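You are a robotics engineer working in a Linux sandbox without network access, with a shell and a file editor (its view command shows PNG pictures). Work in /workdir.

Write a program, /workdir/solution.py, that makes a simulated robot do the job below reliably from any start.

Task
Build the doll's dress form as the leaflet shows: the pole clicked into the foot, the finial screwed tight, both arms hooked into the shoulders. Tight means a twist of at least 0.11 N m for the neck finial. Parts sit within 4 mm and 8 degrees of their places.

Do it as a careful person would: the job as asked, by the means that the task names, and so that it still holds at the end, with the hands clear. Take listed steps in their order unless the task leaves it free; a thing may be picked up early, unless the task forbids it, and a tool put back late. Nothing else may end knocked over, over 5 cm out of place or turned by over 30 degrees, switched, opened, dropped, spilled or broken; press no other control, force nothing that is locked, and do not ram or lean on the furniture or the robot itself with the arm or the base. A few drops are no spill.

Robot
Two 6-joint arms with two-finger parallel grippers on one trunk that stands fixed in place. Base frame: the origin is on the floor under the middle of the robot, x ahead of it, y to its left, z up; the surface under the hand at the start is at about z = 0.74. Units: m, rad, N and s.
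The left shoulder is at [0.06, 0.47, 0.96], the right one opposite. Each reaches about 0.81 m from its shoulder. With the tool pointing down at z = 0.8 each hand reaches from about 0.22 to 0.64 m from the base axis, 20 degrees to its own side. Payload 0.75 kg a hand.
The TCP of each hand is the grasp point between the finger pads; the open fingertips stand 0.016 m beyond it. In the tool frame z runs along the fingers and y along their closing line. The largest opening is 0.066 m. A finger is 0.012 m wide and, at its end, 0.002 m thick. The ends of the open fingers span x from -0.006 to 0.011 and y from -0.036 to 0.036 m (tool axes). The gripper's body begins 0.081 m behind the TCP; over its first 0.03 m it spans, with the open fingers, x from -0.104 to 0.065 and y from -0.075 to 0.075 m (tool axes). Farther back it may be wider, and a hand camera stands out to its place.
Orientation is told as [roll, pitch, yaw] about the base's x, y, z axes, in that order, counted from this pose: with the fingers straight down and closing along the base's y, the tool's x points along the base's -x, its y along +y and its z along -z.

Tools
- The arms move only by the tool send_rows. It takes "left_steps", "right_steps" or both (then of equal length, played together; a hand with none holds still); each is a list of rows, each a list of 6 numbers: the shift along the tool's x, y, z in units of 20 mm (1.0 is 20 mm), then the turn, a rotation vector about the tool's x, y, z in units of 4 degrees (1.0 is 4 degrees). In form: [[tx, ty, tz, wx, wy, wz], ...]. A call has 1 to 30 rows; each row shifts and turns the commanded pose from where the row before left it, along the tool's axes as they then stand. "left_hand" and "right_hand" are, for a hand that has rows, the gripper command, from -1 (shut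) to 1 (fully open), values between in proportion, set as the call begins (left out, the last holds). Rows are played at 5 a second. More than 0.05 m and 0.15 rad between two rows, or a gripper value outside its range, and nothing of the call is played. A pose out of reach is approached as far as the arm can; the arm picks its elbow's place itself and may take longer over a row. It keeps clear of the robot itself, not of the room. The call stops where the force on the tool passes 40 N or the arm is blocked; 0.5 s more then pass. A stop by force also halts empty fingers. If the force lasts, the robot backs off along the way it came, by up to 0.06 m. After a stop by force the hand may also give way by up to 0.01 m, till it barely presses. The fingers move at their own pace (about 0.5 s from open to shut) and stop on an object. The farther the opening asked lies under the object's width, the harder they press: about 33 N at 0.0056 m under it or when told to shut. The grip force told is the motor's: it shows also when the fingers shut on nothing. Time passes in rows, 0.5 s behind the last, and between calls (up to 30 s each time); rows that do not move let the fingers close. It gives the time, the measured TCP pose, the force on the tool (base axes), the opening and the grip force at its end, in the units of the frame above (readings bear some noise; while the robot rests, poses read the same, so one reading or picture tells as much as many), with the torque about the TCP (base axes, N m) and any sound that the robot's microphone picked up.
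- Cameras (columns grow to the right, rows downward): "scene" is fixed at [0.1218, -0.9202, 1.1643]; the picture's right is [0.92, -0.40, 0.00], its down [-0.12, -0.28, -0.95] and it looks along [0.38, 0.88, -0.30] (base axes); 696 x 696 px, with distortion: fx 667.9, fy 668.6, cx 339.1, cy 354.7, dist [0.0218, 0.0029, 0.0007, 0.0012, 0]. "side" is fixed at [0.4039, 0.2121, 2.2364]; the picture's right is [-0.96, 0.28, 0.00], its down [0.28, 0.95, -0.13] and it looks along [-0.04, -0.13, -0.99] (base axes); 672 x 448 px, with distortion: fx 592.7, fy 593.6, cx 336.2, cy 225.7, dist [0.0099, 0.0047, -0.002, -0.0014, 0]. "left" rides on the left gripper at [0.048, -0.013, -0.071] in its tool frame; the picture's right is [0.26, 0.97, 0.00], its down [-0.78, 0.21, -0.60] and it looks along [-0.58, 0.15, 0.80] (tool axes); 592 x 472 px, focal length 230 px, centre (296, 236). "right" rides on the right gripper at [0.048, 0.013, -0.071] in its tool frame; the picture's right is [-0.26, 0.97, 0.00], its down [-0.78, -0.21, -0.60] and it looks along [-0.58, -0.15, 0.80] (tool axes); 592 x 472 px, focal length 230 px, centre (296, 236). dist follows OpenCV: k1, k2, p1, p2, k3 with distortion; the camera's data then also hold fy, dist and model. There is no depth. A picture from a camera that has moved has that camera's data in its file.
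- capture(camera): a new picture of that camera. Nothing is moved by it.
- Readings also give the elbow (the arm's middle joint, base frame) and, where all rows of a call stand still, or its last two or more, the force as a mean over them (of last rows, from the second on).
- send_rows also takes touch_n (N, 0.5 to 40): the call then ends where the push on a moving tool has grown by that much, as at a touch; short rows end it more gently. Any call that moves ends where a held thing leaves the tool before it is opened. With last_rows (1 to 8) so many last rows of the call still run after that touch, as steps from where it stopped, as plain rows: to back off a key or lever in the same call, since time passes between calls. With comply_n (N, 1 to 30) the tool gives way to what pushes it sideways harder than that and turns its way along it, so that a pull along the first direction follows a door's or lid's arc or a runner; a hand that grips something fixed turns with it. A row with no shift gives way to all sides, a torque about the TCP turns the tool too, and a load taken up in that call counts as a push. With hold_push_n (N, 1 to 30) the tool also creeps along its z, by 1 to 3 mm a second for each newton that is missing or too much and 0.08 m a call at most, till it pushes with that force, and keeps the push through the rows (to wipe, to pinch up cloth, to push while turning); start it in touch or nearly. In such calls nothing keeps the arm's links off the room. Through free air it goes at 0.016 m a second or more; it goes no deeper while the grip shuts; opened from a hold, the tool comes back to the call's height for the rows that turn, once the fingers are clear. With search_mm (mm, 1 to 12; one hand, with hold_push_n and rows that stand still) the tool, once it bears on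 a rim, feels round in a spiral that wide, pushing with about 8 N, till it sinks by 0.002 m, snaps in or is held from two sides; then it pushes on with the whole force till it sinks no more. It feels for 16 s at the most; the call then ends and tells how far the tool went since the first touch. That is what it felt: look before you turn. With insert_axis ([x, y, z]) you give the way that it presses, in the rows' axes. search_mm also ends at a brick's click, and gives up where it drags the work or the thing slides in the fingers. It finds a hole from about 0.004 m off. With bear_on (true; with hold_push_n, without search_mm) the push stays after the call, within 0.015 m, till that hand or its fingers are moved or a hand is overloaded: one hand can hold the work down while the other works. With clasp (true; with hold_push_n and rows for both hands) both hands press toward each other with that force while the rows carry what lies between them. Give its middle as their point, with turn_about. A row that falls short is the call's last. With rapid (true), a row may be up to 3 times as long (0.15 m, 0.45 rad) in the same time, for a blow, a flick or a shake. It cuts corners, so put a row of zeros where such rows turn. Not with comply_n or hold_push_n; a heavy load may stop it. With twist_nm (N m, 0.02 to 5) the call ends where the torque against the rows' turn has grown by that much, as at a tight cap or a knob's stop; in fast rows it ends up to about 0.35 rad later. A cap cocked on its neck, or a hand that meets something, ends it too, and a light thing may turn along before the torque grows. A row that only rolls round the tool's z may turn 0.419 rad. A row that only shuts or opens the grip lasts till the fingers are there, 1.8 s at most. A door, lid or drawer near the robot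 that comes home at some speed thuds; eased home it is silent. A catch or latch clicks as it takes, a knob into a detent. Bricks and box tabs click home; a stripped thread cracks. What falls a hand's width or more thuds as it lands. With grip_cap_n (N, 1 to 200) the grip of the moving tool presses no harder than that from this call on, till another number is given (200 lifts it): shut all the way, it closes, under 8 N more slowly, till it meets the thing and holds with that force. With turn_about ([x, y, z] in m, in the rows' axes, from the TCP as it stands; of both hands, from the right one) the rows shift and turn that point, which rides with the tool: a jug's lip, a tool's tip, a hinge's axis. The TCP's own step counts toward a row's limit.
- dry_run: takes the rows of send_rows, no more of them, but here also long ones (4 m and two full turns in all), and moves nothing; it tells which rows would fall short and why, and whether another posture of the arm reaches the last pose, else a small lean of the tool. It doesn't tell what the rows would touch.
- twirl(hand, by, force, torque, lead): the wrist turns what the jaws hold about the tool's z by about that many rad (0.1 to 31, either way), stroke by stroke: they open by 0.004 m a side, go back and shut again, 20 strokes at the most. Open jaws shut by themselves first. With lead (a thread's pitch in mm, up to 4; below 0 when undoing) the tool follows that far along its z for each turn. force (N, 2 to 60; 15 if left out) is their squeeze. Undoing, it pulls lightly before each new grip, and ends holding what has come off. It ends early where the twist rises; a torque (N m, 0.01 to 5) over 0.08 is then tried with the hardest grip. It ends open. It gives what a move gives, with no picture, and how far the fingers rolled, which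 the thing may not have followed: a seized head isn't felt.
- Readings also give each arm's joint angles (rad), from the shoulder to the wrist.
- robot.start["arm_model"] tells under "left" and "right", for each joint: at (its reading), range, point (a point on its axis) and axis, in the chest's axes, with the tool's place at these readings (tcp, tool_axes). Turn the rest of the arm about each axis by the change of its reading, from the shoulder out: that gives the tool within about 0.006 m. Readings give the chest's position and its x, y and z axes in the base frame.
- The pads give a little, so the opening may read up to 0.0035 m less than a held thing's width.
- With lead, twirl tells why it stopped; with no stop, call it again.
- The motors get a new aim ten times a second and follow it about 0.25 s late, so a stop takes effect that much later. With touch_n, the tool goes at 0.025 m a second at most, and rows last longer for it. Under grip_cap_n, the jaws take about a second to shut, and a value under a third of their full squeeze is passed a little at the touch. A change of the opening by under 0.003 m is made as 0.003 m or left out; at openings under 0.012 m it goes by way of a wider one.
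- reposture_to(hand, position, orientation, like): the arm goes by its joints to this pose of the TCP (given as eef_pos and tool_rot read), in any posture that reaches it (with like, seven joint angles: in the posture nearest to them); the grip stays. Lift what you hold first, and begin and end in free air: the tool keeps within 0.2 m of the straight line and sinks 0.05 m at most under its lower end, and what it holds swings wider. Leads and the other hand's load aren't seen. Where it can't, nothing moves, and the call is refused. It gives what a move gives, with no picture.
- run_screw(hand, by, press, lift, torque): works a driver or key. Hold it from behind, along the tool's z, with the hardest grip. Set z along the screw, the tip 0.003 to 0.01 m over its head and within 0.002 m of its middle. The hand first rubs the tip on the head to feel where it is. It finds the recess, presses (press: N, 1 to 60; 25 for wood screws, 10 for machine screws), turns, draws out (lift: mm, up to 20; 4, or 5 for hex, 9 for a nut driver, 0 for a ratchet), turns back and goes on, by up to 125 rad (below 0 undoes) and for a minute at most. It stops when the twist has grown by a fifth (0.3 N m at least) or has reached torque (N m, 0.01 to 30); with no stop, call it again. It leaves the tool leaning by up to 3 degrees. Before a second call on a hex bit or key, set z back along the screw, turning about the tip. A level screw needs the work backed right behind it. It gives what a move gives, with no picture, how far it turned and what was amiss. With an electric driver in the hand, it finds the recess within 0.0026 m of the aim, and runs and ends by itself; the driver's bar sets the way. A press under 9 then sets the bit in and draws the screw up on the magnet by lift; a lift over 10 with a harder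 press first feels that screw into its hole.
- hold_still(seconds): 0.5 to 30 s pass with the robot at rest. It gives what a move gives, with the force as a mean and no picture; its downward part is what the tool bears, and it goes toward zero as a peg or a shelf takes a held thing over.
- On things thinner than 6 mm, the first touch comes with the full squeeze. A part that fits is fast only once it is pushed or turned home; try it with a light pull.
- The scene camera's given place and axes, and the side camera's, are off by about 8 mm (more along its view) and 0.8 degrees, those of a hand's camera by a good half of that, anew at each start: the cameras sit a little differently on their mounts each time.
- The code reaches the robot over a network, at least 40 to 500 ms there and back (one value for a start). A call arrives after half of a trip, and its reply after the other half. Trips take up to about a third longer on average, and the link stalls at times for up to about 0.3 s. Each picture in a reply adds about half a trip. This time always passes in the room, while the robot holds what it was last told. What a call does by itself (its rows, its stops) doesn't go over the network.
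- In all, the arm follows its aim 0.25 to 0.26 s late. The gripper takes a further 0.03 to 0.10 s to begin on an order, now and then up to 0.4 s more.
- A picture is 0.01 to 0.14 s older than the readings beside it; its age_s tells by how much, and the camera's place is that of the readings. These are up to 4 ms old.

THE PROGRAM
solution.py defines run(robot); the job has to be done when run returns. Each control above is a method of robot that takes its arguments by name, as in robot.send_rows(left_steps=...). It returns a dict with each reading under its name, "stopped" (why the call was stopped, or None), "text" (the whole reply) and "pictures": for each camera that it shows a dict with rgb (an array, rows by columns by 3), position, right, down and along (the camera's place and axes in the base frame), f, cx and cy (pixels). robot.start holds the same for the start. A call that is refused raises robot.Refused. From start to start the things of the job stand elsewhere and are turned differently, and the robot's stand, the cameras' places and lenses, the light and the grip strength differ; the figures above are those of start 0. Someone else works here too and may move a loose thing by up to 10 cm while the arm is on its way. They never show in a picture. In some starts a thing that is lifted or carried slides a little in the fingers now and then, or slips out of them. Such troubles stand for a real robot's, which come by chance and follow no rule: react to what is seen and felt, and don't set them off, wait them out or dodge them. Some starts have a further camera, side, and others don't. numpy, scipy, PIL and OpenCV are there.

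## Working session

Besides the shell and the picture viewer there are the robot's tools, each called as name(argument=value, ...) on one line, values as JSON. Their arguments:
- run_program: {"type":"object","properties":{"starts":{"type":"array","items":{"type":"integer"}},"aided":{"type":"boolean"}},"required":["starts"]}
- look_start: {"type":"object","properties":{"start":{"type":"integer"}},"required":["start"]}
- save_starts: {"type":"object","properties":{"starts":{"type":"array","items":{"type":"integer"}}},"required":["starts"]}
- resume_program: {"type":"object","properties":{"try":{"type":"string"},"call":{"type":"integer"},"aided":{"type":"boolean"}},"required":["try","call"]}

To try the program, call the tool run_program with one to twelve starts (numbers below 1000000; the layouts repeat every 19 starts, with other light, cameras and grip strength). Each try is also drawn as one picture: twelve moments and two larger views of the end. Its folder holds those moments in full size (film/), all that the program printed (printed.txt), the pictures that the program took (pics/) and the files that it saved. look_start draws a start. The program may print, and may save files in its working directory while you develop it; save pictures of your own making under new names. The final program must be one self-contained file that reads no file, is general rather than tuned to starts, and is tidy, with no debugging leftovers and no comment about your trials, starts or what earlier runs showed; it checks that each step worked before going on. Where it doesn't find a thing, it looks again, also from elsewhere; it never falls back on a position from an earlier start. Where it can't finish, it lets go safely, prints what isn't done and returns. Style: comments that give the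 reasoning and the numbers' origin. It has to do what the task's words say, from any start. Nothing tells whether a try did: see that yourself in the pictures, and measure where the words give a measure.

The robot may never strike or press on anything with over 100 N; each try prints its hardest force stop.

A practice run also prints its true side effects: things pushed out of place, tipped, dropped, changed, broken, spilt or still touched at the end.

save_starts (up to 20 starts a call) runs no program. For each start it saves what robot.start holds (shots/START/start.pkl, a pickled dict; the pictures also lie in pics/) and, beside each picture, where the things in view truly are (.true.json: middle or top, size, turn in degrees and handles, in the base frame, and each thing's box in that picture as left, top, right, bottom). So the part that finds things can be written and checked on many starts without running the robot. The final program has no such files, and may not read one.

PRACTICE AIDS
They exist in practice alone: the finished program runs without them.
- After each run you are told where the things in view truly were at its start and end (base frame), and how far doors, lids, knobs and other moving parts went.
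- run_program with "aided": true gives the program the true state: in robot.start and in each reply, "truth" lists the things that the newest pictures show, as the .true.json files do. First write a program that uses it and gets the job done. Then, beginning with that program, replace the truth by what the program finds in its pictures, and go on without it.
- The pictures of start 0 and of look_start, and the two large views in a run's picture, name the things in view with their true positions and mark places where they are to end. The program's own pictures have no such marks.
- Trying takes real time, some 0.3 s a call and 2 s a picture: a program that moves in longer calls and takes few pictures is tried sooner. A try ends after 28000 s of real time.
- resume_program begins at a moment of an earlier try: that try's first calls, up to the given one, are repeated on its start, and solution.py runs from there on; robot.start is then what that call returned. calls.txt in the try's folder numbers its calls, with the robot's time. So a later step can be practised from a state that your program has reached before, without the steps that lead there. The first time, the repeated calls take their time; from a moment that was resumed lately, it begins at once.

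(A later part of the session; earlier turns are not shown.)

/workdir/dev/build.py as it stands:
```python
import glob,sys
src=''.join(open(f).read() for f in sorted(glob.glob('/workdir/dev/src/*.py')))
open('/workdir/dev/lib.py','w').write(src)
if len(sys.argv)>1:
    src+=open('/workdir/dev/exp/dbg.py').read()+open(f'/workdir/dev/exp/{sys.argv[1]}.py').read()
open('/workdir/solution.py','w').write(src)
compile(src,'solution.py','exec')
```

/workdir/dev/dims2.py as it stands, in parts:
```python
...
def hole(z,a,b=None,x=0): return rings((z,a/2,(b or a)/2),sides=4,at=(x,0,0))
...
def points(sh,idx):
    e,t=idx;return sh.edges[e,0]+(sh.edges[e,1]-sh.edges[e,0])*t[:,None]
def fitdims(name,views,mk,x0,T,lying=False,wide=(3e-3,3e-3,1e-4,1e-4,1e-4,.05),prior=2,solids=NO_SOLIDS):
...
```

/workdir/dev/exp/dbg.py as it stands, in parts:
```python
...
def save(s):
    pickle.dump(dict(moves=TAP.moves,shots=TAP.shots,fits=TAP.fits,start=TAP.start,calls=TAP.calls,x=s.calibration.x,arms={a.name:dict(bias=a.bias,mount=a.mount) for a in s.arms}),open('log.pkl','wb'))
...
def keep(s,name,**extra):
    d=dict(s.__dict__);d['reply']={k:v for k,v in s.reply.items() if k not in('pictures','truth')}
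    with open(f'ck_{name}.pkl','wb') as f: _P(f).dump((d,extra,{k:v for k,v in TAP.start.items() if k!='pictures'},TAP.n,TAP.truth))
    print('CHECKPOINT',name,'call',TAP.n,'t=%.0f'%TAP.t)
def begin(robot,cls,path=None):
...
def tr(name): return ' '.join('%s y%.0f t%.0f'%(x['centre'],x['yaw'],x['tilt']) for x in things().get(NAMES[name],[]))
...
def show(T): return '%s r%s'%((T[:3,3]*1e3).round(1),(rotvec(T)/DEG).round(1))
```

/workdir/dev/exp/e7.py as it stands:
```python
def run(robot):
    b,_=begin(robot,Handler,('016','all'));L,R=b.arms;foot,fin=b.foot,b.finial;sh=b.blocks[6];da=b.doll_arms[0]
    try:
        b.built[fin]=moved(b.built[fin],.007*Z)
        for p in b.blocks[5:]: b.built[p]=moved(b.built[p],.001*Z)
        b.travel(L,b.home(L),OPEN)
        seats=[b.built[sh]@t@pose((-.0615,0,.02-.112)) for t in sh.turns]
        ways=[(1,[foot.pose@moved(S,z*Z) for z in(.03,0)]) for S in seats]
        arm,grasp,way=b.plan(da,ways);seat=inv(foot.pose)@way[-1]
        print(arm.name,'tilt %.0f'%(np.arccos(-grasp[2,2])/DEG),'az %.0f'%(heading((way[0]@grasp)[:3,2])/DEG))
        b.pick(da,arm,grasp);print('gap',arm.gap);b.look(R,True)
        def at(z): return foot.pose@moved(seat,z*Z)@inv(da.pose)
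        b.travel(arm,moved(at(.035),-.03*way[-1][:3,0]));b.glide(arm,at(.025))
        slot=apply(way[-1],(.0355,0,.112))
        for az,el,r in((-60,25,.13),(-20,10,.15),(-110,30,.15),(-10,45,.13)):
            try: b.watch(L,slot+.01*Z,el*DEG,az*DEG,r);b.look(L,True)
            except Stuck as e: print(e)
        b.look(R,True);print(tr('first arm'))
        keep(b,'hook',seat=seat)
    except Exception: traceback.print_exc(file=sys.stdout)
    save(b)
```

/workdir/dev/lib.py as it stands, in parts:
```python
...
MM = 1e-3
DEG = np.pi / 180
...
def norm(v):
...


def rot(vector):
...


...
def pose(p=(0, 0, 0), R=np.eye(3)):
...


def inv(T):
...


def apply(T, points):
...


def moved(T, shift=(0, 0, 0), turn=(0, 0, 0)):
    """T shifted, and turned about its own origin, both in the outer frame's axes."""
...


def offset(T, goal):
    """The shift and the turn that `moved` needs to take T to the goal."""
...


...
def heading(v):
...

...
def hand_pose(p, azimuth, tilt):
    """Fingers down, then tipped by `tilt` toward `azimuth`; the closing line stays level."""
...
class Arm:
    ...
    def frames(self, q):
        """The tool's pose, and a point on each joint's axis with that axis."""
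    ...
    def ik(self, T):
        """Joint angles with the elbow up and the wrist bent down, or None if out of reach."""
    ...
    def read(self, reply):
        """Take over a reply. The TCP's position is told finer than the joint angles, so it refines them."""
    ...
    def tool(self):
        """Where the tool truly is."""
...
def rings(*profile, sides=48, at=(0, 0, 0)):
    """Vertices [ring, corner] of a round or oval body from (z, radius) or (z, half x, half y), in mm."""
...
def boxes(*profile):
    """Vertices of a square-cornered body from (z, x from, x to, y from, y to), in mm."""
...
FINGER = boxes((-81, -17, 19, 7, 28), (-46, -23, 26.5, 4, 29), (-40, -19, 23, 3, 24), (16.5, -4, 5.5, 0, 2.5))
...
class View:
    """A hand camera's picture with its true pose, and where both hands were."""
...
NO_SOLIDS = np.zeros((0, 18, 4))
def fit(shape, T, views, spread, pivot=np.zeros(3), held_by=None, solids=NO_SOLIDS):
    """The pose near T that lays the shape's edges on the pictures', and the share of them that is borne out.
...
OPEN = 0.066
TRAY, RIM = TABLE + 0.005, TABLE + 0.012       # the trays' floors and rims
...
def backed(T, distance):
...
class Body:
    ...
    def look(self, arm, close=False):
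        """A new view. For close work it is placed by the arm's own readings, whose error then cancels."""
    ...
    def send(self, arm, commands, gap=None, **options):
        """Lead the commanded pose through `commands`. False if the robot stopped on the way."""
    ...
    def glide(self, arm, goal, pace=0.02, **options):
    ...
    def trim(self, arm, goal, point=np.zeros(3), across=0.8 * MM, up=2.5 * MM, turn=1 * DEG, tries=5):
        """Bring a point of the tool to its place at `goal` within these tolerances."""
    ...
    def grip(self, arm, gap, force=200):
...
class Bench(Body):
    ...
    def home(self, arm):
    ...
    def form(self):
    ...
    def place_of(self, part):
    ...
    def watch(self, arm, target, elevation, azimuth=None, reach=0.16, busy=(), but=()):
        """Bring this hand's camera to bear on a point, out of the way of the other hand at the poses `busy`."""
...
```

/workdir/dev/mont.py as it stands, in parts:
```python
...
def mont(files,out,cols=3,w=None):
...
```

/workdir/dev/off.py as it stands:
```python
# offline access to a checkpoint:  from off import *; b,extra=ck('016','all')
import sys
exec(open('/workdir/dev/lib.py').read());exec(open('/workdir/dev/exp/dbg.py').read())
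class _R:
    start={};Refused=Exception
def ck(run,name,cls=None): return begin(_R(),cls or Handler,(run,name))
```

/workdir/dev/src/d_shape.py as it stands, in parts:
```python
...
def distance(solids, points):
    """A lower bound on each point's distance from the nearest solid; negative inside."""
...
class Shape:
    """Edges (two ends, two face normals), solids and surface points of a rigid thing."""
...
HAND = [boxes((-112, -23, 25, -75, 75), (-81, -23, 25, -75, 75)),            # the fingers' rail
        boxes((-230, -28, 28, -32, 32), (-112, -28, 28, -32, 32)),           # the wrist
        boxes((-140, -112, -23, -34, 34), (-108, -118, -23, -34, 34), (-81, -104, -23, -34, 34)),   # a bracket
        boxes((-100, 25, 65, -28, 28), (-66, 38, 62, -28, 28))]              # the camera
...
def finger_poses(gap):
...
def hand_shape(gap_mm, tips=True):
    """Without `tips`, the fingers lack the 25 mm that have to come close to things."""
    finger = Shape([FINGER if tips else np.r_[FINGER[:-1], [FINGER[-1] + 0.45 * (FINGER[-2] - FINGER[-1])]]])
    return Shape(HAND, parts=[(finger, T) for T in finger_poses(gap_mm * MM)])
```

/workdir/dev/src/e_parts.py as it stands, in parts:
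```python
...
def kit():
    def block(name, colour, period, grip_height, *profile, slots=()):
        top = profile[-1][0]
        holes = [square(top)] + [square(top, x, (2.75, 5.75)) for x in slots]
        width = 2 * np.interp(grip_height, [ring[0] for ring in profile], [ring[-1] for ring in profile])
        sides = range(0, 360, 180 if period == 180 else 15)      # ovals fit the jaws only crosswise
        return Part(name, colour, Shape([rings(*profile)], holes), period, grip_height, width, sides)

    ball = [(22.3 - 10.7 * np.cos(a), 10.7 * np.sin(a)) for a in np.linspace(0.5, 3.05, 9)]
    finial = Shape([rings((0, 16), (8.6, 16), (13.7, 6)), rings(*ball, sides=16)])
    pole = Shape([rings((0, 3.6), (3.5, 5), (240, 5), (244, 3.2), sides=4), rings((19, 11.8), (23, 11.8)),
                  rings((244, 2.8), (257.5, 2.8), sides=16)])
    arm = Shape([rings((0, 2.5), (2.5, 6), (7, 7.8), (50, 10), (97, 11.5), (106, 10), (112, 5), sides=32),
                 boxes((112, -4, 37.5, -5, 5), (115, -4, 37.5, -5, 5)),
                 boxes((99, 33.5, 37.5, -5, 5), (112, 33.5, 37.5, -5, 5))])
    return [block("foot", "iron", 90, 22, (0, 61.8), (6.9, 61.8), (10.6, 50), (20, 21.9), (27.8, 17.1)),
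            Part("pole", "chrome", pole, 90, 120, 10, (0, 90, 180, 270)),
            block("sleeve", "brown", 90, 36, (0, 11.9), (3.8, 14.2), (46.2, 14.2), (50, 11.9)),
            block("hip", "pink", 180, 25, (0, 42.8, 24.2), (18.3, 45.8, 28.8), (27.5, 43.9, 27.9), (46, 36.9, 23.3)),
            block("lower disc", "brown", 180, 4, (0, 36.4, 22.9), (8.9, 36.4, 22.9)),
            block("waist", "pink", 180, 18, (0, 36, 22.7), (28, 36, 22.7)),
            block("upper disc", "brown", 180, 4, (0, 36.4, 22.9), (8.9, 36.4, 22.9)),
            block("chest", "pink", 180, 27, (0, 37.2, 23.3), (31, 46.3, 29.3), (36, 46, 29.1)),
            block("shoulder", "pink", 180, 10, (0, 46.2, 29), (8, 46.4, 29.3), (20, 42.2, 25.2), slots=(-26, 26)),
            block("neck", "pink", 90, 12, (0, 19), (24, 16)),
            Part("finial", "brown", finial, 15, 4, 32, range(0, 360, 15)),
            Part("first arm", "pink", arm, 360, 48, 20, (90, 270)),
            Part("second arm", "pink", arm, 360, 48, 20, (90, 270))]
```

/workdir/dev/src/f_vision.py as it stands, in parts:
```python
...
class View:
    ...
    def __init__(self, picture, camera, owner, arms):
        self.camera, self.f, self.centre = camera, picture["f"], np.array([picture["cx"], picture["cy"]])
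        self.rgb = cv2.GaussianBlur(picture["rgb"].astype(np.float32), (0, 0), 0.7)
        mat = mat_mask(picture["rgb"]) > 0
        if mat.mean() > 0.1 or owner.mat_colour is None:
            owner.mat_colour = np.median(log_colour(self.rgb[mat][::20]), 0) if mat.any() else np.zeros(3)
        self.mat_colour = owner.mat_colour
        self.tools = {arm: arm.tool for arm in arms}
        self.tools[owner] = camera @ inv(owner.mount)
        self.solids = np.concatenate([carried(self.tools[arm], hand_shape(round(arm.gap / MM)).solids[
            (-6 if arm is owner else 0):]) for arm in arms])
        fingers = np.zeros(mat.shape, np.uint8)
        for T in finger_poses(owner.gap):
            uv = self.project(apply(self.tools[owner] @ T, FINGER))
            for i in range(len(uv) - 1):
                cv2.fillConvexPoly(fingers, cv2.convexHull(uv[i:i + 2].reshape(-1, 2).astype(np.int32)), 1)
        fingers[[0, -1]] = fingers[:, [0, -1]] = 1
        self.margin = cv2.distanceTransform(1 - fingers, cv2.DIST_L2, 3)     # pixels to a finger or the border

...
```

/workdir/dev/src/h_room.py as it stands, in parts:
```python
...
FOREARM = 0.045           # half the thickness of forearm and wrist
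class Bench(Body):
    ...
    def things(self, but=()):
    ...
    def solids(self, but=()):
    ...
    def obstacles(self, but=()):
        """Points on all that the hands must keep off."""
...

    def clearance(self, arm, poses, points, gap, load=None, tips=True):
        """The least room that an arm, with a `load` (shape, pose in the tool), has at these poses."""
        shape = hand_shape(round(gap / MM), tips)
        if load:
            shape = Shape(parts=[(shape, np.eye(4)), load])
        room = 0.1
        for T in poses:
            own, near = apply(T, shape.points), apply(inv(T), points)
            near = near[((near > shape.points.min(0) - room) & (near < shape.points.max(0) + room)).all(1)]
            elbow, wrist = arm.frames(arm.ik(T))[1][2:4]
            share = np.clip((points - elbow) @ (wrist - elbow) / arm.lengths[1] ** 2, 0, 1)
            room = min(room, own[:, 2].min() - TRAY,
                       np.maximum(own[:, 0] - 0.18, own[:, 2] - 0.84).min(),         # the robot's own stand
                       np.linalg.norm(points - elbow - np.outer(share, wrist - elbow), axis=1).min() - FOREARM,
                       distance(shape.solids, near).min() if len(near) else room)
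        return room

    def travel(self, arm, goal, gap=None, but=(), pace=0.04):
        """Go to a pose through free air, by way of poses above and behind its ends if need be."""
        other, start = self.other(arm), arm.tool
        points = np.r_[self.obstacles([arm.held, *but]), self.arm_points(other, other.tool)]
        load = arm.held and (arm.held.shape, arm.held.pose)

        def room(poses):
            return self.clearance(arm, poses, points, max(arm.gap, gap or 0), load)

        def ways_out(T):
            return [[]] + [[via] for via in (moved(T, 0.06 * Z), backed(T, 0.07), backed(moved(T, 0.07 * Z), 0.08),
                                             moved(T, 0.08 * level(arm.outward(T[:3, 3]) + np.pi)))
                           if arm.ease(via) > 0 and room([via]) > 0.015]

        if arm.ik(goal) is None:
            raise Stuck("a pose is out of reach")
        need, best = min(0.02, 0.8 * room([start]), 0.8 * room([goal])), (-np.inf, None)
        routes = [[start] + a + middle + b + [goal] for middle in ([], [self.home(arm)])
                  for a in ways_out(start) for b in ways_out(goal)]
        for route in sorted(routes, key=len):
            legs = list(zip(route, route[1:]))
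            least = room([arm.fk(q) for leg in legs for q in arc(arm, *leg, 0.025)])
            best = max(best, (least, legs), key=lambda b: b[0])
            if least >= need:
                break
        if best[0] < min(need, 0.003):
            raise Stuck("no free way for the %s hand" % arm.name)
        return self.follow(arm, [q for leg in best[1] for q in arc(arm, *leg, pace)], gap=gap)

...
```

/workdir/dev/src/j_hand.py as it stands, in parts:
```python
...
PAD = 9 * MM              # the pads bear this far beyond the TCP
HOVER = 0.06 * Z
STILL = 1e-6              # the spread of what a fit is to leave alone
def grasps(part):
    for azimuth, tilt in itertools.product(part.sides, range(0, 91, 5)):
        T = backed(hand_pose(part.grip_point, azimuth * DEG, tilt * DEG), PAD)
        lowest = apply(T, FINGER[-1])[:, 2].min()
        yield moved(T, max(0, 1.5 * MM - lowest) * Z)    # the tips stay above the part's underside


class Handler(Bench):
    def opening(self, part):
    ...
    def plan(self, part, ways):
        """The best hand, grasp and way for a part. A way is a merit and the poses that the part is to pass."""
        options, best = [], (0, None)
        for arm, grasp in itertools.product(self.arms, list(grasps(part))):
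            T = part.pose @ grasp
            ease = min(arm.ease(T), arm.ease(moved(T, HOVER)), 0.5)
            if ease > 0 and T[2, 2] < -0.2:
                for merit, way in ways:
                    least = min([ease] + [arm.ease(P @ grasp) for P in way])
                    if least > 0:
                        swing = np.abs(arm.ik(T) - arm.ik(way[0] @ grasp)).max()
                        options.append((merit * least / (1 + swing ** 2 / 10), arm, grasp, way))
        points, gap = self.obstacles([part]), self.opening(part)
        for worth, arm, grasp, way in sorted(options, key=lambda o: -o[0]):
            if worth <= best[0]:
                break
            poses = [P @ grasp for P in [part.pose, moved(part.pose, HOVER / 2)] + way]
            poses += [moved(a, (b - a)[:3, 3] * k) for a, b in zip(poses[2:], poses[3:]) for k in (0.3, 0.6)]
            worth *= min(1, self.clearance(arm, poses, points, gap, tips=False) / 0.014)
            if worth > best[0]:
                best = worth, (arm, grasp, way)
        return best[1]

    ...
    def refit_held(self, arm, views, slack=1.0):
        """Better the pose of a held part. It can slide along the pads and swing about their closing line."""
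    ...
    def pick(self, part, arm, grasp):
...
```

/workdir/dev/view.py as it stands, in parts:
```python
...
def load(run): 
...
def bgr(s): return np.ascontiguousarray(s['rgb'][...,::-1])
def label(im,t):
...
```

```bash
cd /workdir/dev; python3 - <<'E'
p='src/h_room.py';s=open(p).read()
a=s.index("    def clearance(");b=s.index("    def travel(")
s=s[:a]+'''    def clearance(self, arm, poses, points, gap, load=None, tips=True):
        """The least room that an arm, with a `load` (shape, pose in the tool), has at these poses.

        The fingers are known and placed best, so their room counts threefold.
        """
        shape = hand_shape(round(gap / MM), tips)
        if load:
            shape = Shape(parts=[(shape, np.eye(4)), load])
        room, fingers = 0.1, np.arange(len(shape.solids)) // 6 == 0
        for T in poses:
            own, near = apply(T, shape.points), apply(inv(T), points)
            near = near[((near > shape.points.min(0) - room) & (near < shape.points.max(0) + room)).all(1)]
            elbow, wrist = arm.frames(arm.ik(T))[1][2:4]
            share = np.clip((points - elbow) @ (wrist - elbow) / arm.lengths[1] ** 2, 0, 1)
            room = min(room, own[:, 2].min() - TRAY,
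                       np.maximum(own[:, 0] - 0.18, own[:, 2] - 0.84).min(),         # the robot's own stand
                       np.linalg.norm(points - elbow - np.outer(share, wrist - elbow), axis=1).min() - FOREARM,
                       distance(shape.solids[~fingers], near).min(initial=room),
                       3 * distance(shape.solids[fingers], near).min(initial=room))
        return room

'''.replace("room, fingers = 0.1, np.arange(len(shape.solids)) // 6 == 0","room = 0.1").replace("shape.solids[~fingers]","shape.solids[6:]").replace("shape.solids[fingers]","shape.solids[:6]")+s[b:]
open(p,'w').write(s)
p='src/d_shape.py';s=open(p).read()
s=s.replace("    return Shape(HAND, parts=[(finger, T) for T in finger_poses(gap_mm * MM)])","    return Shape(parts=[(finger, T) for T in finger_poses(gap_mm * MM)] + [(Shape(HAND), np.eye(4))])")
s=s.replace('''    """Without `tips`, the fingers lack the 25 mm that have to come close to things."""''','''    """Its first six solids are the fingers. Without `tips` they lack the 25 mm that must come close to things."""''')
open(p,'w').write(s)
p='src/f_vision.py';s=open(p).read()
s=s.replace("(-6 if arm is owner else 0):])",":6 if arm is owner else None])")
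open(p,'w').write(s)
p='src/j_hand.py';s=open(p).read()
s=s.replace('''            poses = [P @ grasp for P in [part.pose, moved(part.pose, HOVER / 2)] + way]
            poses += [moved(a, (b - a)[:3, 3] * k) for a, b in zip(poses[2:], poses[3:]) for k in (0.3, 0.6)]
            worth *= min(1, self.clearance(arm, poses, points, gap, tips=False) / 0.014)
''','''            taking = [moved(part.pose @ grasp, k * HOVER) for k in (0, 0.5)]
            giving = [moved(way[0] @ grasp, k * (way[1] - way[0])[:3, 3]) for k in (0, 0.3, 0.6, 1)]
            worth *= min(1, self.clearance(arm, taking, points, self.opening(part), tips=False) / 0.014,
                         self.clearance(arm, giving, points, part.width + 6 * MM, tips=False) / 0.014)
''').replace("points, gap = self.obstacles([part]), self.opening(part)","points = self.obstacles([part])")
open(p,'w').write(s)
E
sed -i 's/for z in(.03,0)\]/for z in(.019,0)]/' exp/e7.py; python3 build.py e7
```

```text
(no output)
```

resume_program(try="016_start0", call=282, aided=true)

```text
start 0: the program ran to its end; ended at 614 s after 21 calls; force stops 0; side effects: df arm0 is still touched; picture: runs/023_start0/film.png
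truly, at the start (base frame, m): dress form foot middle [0.43, 0.06, 0.754], turned -90.0 degrees; pole sleeve middle [0.524, -0.291, 0.77], turned 80.0 degrees; hip block middle [0.3, 0.245, 0.768], turned -90.0 degrees; waist disc middle [0.3, 0.38, 0.749], turned -90.0 degrees; waist block middle [0.4, 0.245, 0.759], turned -90.0 degrees; waist disc middle [0.421, 0.375, 0.749], turned -115.0 degrees; chest block middle [0.5, 0.245, 0.763], turned -90.0 degrees; shoulder block middle [0.5, 0.38, 0.755], turned -90.0 degrees; neck block middle [0.5, -0.21, 0.757], turned -90.0 degrees; padded arm middle [0.365, -0.173, 0.753], turned -90.0 degrees; padded arm middle [0.365, -0.258, 0.753], turned -90.0 degrees; square pole middle [0.402, -0.09, 0.762], turned -90.0 degrees; neck finial middle [0.5, -0.15, 0.761], turned -90.0 degrees; form block tray middle [0.4, 0.31, 0.746], turned -90.0 degrees; form fittings tray middle [0.4, -0.19, 0.748], turned -90.0 degrees
truly, at the end (base frame, m): dress form foot middle [0.351, 0.054, 0.754], turned -89.0 degrees; pole sleeve middle [0.351, 0.054, 0.797], turned 92.0 degrees; hip block middle [0.352, 0.054, 0.845], turned 92.0 degrees; waist disc middle [0.351, 0.054, 0.872], turned 92.0 degrees; waist block middle [0.351, 0.054, 0.891], turned -88.0 degrees; waist disc middle [0.352, 0.054, 0.909], turned 92.0 degrees; chest block middle [0.352, 0.054, 0.932], turned -87.0 degrees; shoulder block middle [0.352, 0.054, 0.96], turned -88.0 degrees; neck block middle [0.352, 0.054, 0.982], turned -88.0 degrees; padded arm middle [0.355, 0.007, 0.942], turned -97.0 degrees; padded arm middle [0.365, -0.258, 0.753], turned -90.0 degrees; square pole middle [0.351, 0.054, 0.878], turned 1.0 degrees; neck finial middle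 [0.351, 0.054, 1.016], turned -88.0 degrees; form fittings tray middle [0.4, -0.19, 0.748], turned -90.0 degrees; form block tray middle [0.4, 0.31, 0.746], turned -90.0 degrees
right tilt 90 az 2
gap 0.0186
[0.355, 0.007, 0.942] y-97 t0 [0.365, -0.258, 0.753] y-90 t88
CHECKPOINT hook call 303 t=614
```

```bash
cd /workdir/dev; python3 view.py 023 "[0,1,2,3,4,6]" 3 - 0.9
```

```text
(no output)
```

View /workdir/pics/v.png

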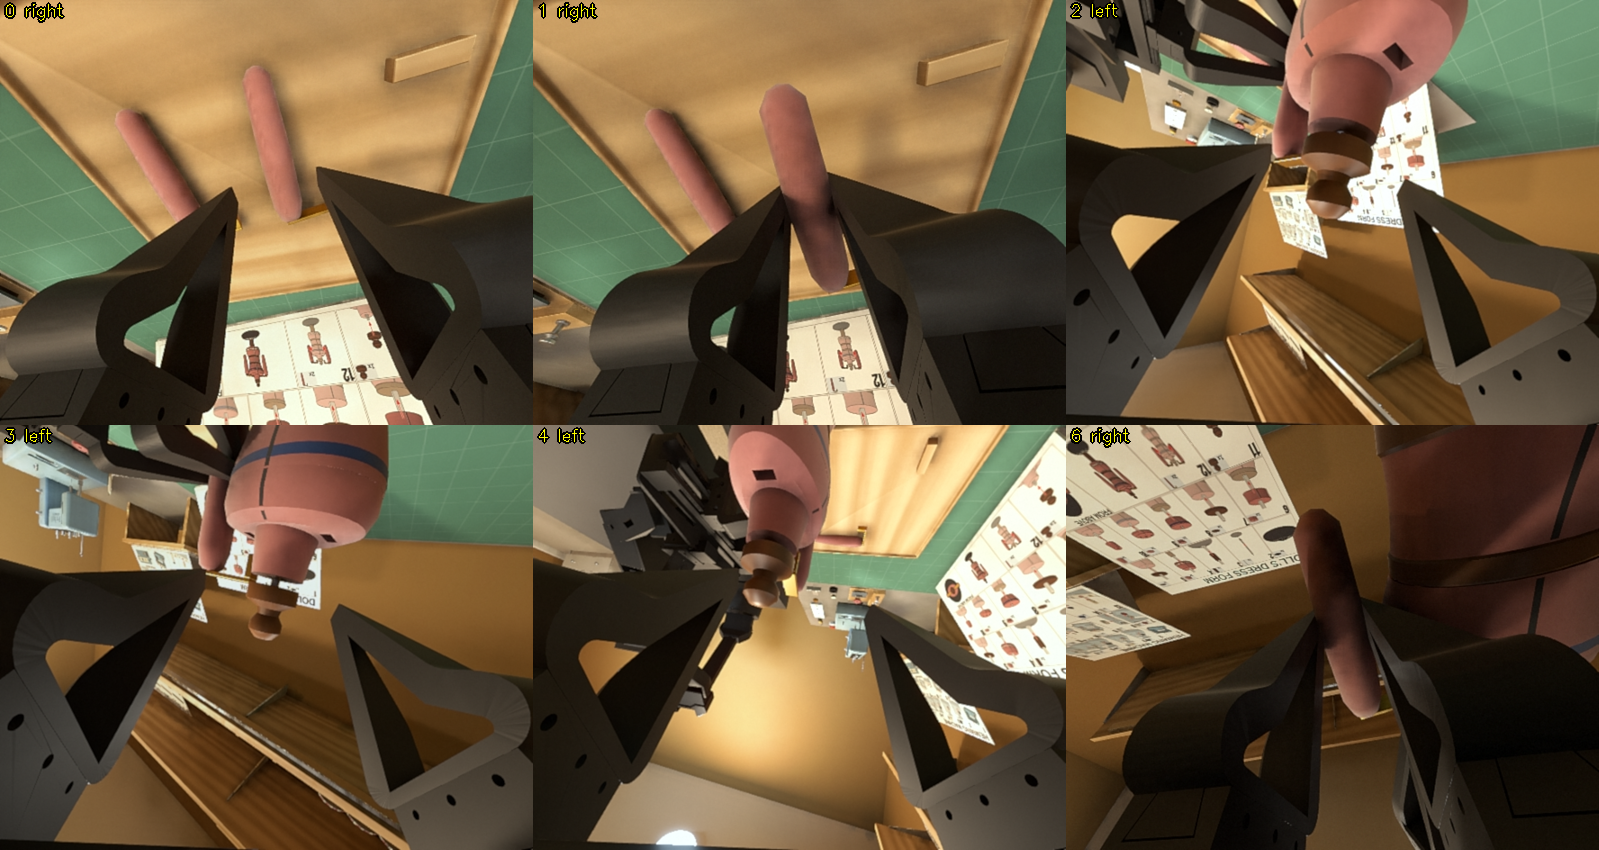

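```bash
cd /workdir/dev; python3 - <<'E'
from view import *
S=load('023')['shots'];ims=[]
for i,(x,y,w) in((3,(262,165,50)),(5,(270,170,70)),(4,(290,165,40)),(2,(365,60,35))):
    im=bgr(S[i]);z=200/w;im=cv2.warpAffine(im,np.array([[-z,0,200+z*x],[0,-z,200+z*y]],float),(400,400),flags=cv2.INTER_CUBIC);ims.append(label((255*(im/255.)**.75).astype(np.uint8),str(i)))
mont(ims,'/workdir/pics/v.png',4)
E
```

```text
(no output)
```

View /workdir/pics/v.png

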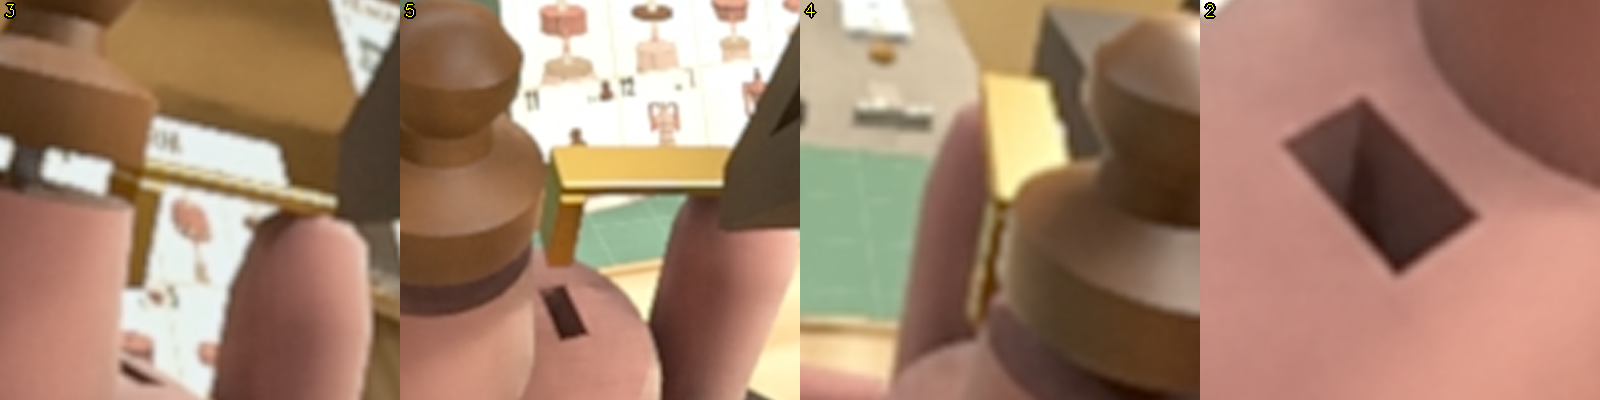

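```bash
cd /workdir/dev; python3 - <<'E'
p='src/j_hand.py';s=open(p).read()
s=s.replace("        lowest = apply(T, FINGER[-1])","        if part.name.endswith('arm'):\n            T = T @ pose(R=rot(np.pi * Z))\n        lowest = apply(T, FINGER[-1])")
open(p,'w').write(s)
E
sed -i 's/arm, 360, 48, 20,/arm, 360, 52, 20,/' src/e_parts.py
cat > exp/e7.py <<'E'
def roll(b,arm,by,step=.14,**k):
    n=int(abs(by)/step)+1
    return b.send(arm,[arm.command@pose(R=rot(by*(i+1)/n*Z)) for i in range(n)],**k)
def turn_form(b,angle):
    L=b.left;sh=b.blocks[6];S=b.place_of(sh)
    Gs=[backed(S@t@hand_pose(sh.grip_point,0,0),PAD) for t in sh.turns]
    G=min(Gs,key=lambda G:max(abs(L.ik(G)[5]),abs(L.ik(G)[5]+angle)))
    b.travel(L,moved(G,.035*Z),OPEN);b.glide(L,G,.012);b.trim(L,G);b.grip(L,0);print('gap',L.gap,L.q);T0=L.tool
    roll(b,L,-angle,.1);b.foot.pose=moved(b.foot.pose,turn=angle*Z);print(L.q,b.reply['left_torque'])
    b.grip(L,OPEN);b.glide(L,moved(L.tool,.05*Z));v=b.look(L,True)
    T,s=fit(b.form(),b.foot.pose,[v],[1.5*MM]*2+[1*MM]+[STILL]*2+[3*DEG]);print('form',offset(b.foot.pose,T)*1e3,s,show(T),tr('foot'),tr('shoulder'));b.foot.pose=T
def run(robot):
    b,_=begin(robot,Handler,('016','all'));L,R=b.arms;foot,fin=b.foot,b.finial;sh=b.blocks[6];da=b.doll_arms[0]
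    try:
        b.built[fin]=moved(b.built[fin],.007*Z)
        for p in b.blocks[5:]: b.built[p]=moved(b.built[p],.001*Z)
        b.travel(R,b.home(R),OPEN)
        turn_form(b,90*DEG)
        b.travel(L,b.home(L),OPEN)
        seats=[b.built[sh]@t@pose((-.0615,0,.02-.112)) for t in sh.turns]
        ways=[(1,[foot.pose@moved(S,z*Z) for z in(.019,0)]) for S in seats]
        arm,grasp,way=b.plan(da,ways);seat=inv(foot.pose)@way[-1]
        print(arm.name,'tilt %.0f'%(np.arccos(-grasp[2,2])/DEG),'az %.0f'%(heading((way[0]@grasp)[:3,2])/DEG))
        b.pick(da,arm,grasp);print('gap',arm.gap);v=b.look(R,True);print(b.refit_held(R,[v],2))
        def at(z): return foot.pose@moved(seat,z*Z)@inv(da.pose)
        b.travel(arm,moved(at(.03),-.03*way[-1][:3,0]));b.glide(arm,at(.021))
        slot=apply(way[-1],(.0355,0,.112))
        for az,el,r in((-80,15,.12),(-110,30,.12),(-70,55,.13),(-100,0,.12)):
            try: b.watch(L,slot+.005*Z,el*DEG,az*DEG,r);b.look(L,True)
            except Stuck as e: print(e)
        b.look(R,True);print(tr('first arm'))
        keep(b,'hook',seat=seat)
    except Exception: traceback.print_exc(file=sys.stdout)
    save(b)
E
python3 build.py e7
```

```text
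(no output)
```

resume_program(try="016_start0", call=282, aided=true)

```text
start 0: the program ran to its end; ended at 639 s after 31 calls; force stops 0; side effects: df arm0 is still touched; df chest is still touched; picture: runs/024_start0/film.png
truly, at the start (base frame, m): dress form foot middle [0.43, 0.06, 0.754], turned -90.0 degrees; pole sleeve middle [0.524, -0.291, 0.77], turned 80.0 degrees; hip block middle [0.3, 0.245, 0.768], turned -90.0 degrees; waist disc middle [0.3, 0.38, 0.749], turned -90.0 degrees; waist block middle [0.4, 0.245, 0.759], turned -90.0 degrees; waist disc middle [0.421, 0.375, 0.749], turned -115.0 degrees; chest block middle [0.5, 0.245, 0.763], turned -90.0 degrees; shoulder block middle [0.5, 0.38, 0.755], turned -90.0 degrees; neck block middle [0.5, -0.21, 0.757], turned -90.0 degrees; padded arm middle [0.365, -0.173, 0.753], turned -90.0 degrees; padded arm middle [0.365, -0.258, 0.753], turned -90.0 degrees; square pole middle [0.402, -0.09, 0.762], turned -90.0 degrees; neck finial middle [0.5, -0.15, 0.761], turned -90.0 degrees; form block tray middle [0.4, 0.31, 0.746], turned -90.0 degrees; form fittings tray middle [0.4, -0.19, 0.748], turned -90.0 degrees
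truly, at the end (base frame, m): dress form foot middle [0.353, 0.054, 0.754], turned -20.0 degrees; pole sleeve middle [0.353, 0.054, 0.797], turned 157.0 degrees; hip block middle [0.353, 0.054, 0.845], turned 157.0 degrees; waist disc middle [0.353, 0.054, 0.873], turned 157.0 degrees; waist block middle [0.353, 0.054, 0.891], turned -24.0 degrees; waist disc middle [0.353, 0.054, 0.91], turned 155.0 degrees; chest block middle [0.353, 0.054, 0.933], turned -26.0 degrees; shoulder block middle [0.353, 0.054, 0.961], turned -21.0 degrees; neck block middle [0.353, 0.054, 0.983], turned -25.0 degrees; padded arm middle [0.404, 0.058, 0.934], turned -9.0 degrees; padded arm middle [0.365, -0.258, 0.753], turned -90.0 degrees; square pole middle [0.353, 0.054, 0.878], turned 70.0 degrees; neck finial middle [0.353, 0.054, 1.016], turned -19.0 degrees; form fittings tray middle [0.4, -0.19, 0.748], turned -90.0 degrees; form block tray middle [0.4, 0.31, 0.746], turned -90.0 degrees; leaflet middle [0.73, -0.265, 0.873], turned -83.0 degrees
gap 0.057 [ 1.   0.6  1.1  0.   1.5 -0.5]
[1.  0.6 1.1 0.  1.5 1. ] [0.12, -0.34, -0.3]
form [  1.8   0.8   0.2  -0.    0.  -76.6] 0.5 [354.   56.6 740.1] r[-0.   0.  -2.2] [0.353, 0.054, 0.754] y-20 t0 [0.353, 0.054, 0.96] y-20 t0
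right tilt 90 az 88
gap 0.0192
0.5018587360594795
[0.404, 0.058, 0.934] y-9 t1 [0.365, -0.258, 0.753] y-90 t88
CHECKPOINT hook call 313 t=639
```

```bash
cd /workdir/dev; python3 view.py 024 "[2,3,4,5,6,7]" 3 "110,0,480,300" 1.3
```

```text
(no output)
```

View /workdir/pics/v.png

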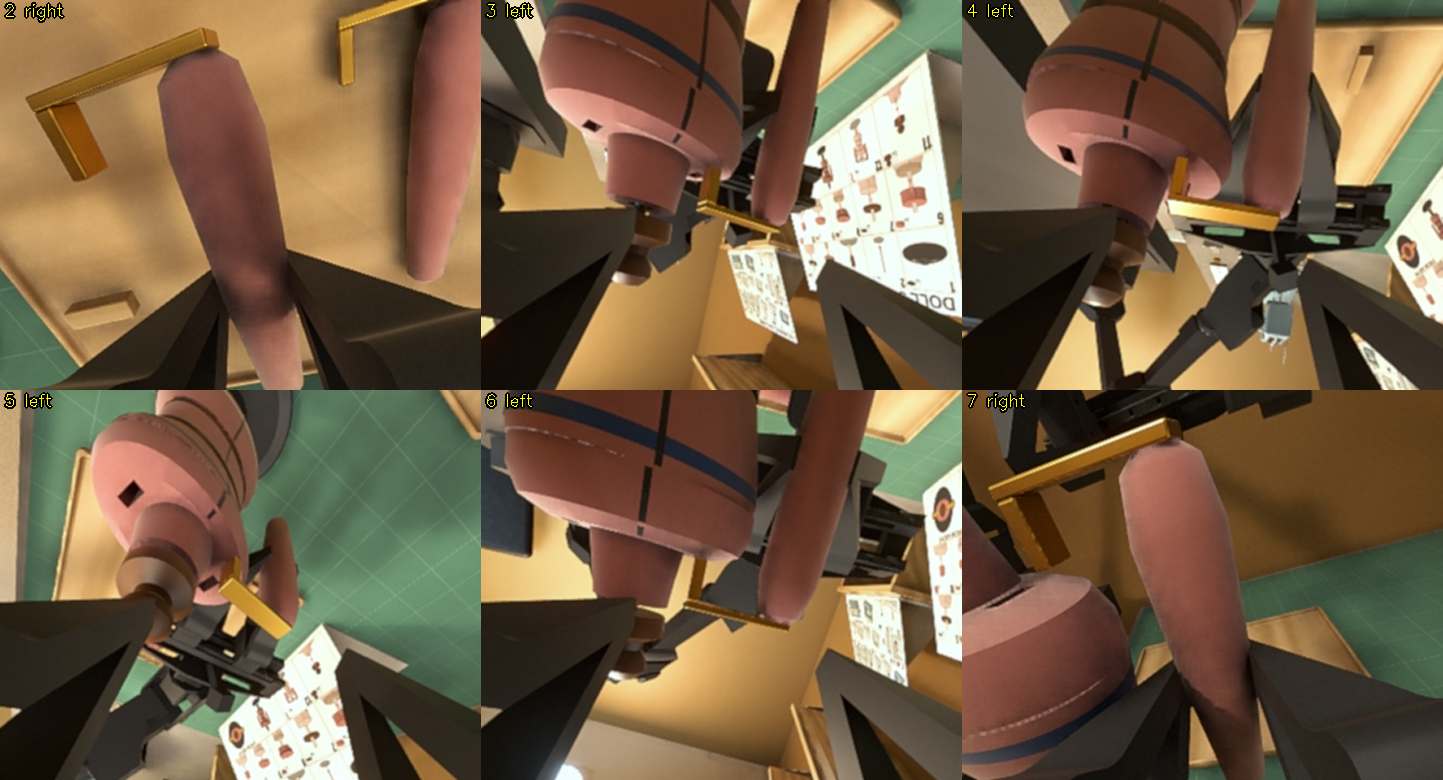

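```bash
cd /workdir/dev; cat >> off.py <<'E'
from view import load,label,mont,bgr
def views(run,b):
    L=load(run);A={a.name:a for a in b.arms};V={};keepq={a:(a.q,a.gap) for a in b.arms}
    for i,s in enumerate(L['shots']):
        if s['cam'] in A:
            for a in b.arms: a.q=s['q'][a.name];a.gap=s['gap'][a.name]
            V[i]=View(s,s['T'],A[s['cam']],b.arms);V[i].raw=s['rgb'];V[i].i=i;V[i].truth=s.get('truth');V[i].tag=s['tag']
    for a in b.arms: a.q,a.gap=keepq[a]
    return V,L
QUIET=True
E
cat > t2.py <<'E'
from off import *
import dims2
from dims2 import fitdims,hole
b,x=ck('024','hook');V,L=views('024',b);da=b.doll_arms[0];R=b.right;ims=[]
mk=lambda r0,z1,r1,z2,r2,z3,r3,z4,r4,r5,H,x0,x1,hw,tl,t0,t1,tw,zt:Shape([rings((0,r0),(z1,r1),(z2,r2),(z3,r3),(z4,r4),(H,r5),sides=32),boxes((H,x0,x1,-hw,hw),(zt,x0,x1,-hw,hw)),boxes((H-tl,t0,t1,-tw,tw),(H,t0,t1,-tw,tw))])
T=R.tool@da.pose;sp=[2*MM]*3+[2*DEG,2*DEG,6*DEG]
T,s=fit(da.shape,T,[V[7]],sp,da.grip_point);print(show(T),s)
# bring the other views into line with this one
vs=[V[7]];v=copy.copy(V[2]);v.camera=V[7].camera;v.solids=V[7].solids;vs.append(v)
for i in(3,4,5,6):
    seen,s=fit(da.shape,T,[V[i]],[1.5*MM]*3+[STILL]*3);V[i].camera=moved(V[i].camera,(T-seen)[:3,3]);vs.append(V[i]);print(i,s,(T-seen)[:3,3]*1e3)
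ims+=fitdims('arm',vs,mk,[3,5,7.3,50,9.8,97,11.2,106,9.5,5,112,-4,37.5,5,13,33.5,37.5,5,115],T,True,np.array(sp)/2,solids=NO_SOLIDS)[:4]
b2,_=ck('016','all');V2,L2=views('016',b2);F=L2['fits']
f=[f for f in F if f['shape']=='shoulder' and f['held']][-1];i,j=[a for a,_ in f['views']];T=V2[i].tools[b2.left]@f['T'];seen,s=fit(b.blocks[6].shape,T,[V2[j]],[1.5*MM]*3+[STILL]*3);V2[j].camera=moved(V2[j].camera,(T-seen)[:3,3])
mk=lambda a0,b0,z1,a1,b1,z2,a2,b2,a3,b3,H,w,sx,sa,sb:Shape([rings((0,a0,b0),(z1,a1,b1),(z2,a2,b2),(H,a3,b3))],[hole(H,w),hole(H,sa,sb,sx),hole(H,sa,sb,-sx)])
ims+=fitdims('shoulder',[V2[i],V2[j]],mk,[46,29,8,46,29,16,42,26,35,22,20,10.6,26,5.5,11.5],T,True,[.5*MM]*3+[.5*DEG]*3)
b3,_=ck('015','three');V3,L3=views('015',b3);f=[f for f in L3['fits'] if f['shape']=='hip' and f['held']][0];T=V3[7].tools[b3.left]@f['T0']
T,s=fit(b.blocks[1].shape,T,[V3[7]],[1*MM]*3+[1*DEG]*3);seen,s=fit(b.blocks[1].shape,T,[V3[8]],[1.5*MM]*3+[STILL]*3);V3[8].camera=moved(V3[8].camera,(T-seen)[:3,3])
mk=lambda a0,b0,z0,aa,bb,z1,a1,b1,z2,a2,b2,a3,b3,H:Shape([rings((0,a0,b0),(z0,aa,bb),(z1,a1,b1),(z2,a2,b2),(H,a3,b3))])
ims+=fitdims('hip',[V3[7],V3[8]],mk,[40,24,4,44,27.5,17,46,29,28,43.9,27.9,36.9,23.3,46],T,True,[.5*MM]*3+[.5*DEG]*3)
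mont(ims,'/workdir/pics/v.png',4)
E
tail -5 dims2.py | cut -c1-100; python3 t2.py
```

```text
    V,A,L=views_of('004');ims=[]
    for n in sys.argv[2:] or M:
        mk,x0,p,R,idx=M[n];ly=n in('pole','arm')
        ims+=fitdims(n,[V[i] for i in idx],mk,x0,pose(p,R),ly,*([(2e-3,2e-3,3e-3,.02,.02,.05)] if ly
    mont(ims,'../pics/v.png',4)
[418.3  50.4 874.7] r[  -0.4   -1.  -179.7] 0.5296296296296297
3 0.4727272727272727 [-3.31 -2.22  1.49]
4 0.26881720430107525 [-2.7   0.54 -1.52]
5 0.17647058823529413 [-1.67  0.39 -1.12]
6 0.4473684210526316 [ 0.78 -0.3  -0.79]
arm [418.4  49.7 874.9] sup 0.44->0.50 r0=3.0 z1=2.9 r1=7.3 z2=50.1 r2=10.3 z3=97.3 r3=11.1 z4=109.6 r4=8.2 r5=4.9 H=112.0 x0=-5.1 x1=40.7 hw=3.6 tl=13.3 t0=34.6 t1=38.7 tw=4.6 zt=114.9
shoulder [ 356.6   55.6 1014.9] sup 0.52->0.87 a0=46.3 b0=29.1 z1=8.1 a1=46.8 b1=29.4 z2=16.3 a2=43.3 b2=27.2 a3=33.6 b3=20.9 H=20.3 w=10.5 sx=26.1 sa=5.6 sb=11.7
hip [ 352.7   55.1 1013.1] sup 0.70->0.93 a0=40.3 b0=25.5 z0=4.3 aa=44.2 bb=27.9 z1=14.1 a1=46.0 b1=29.0 z2=30.0 a2=43.6 b2=27.4 a3=36.9 b3=23.2 H=46.4
```

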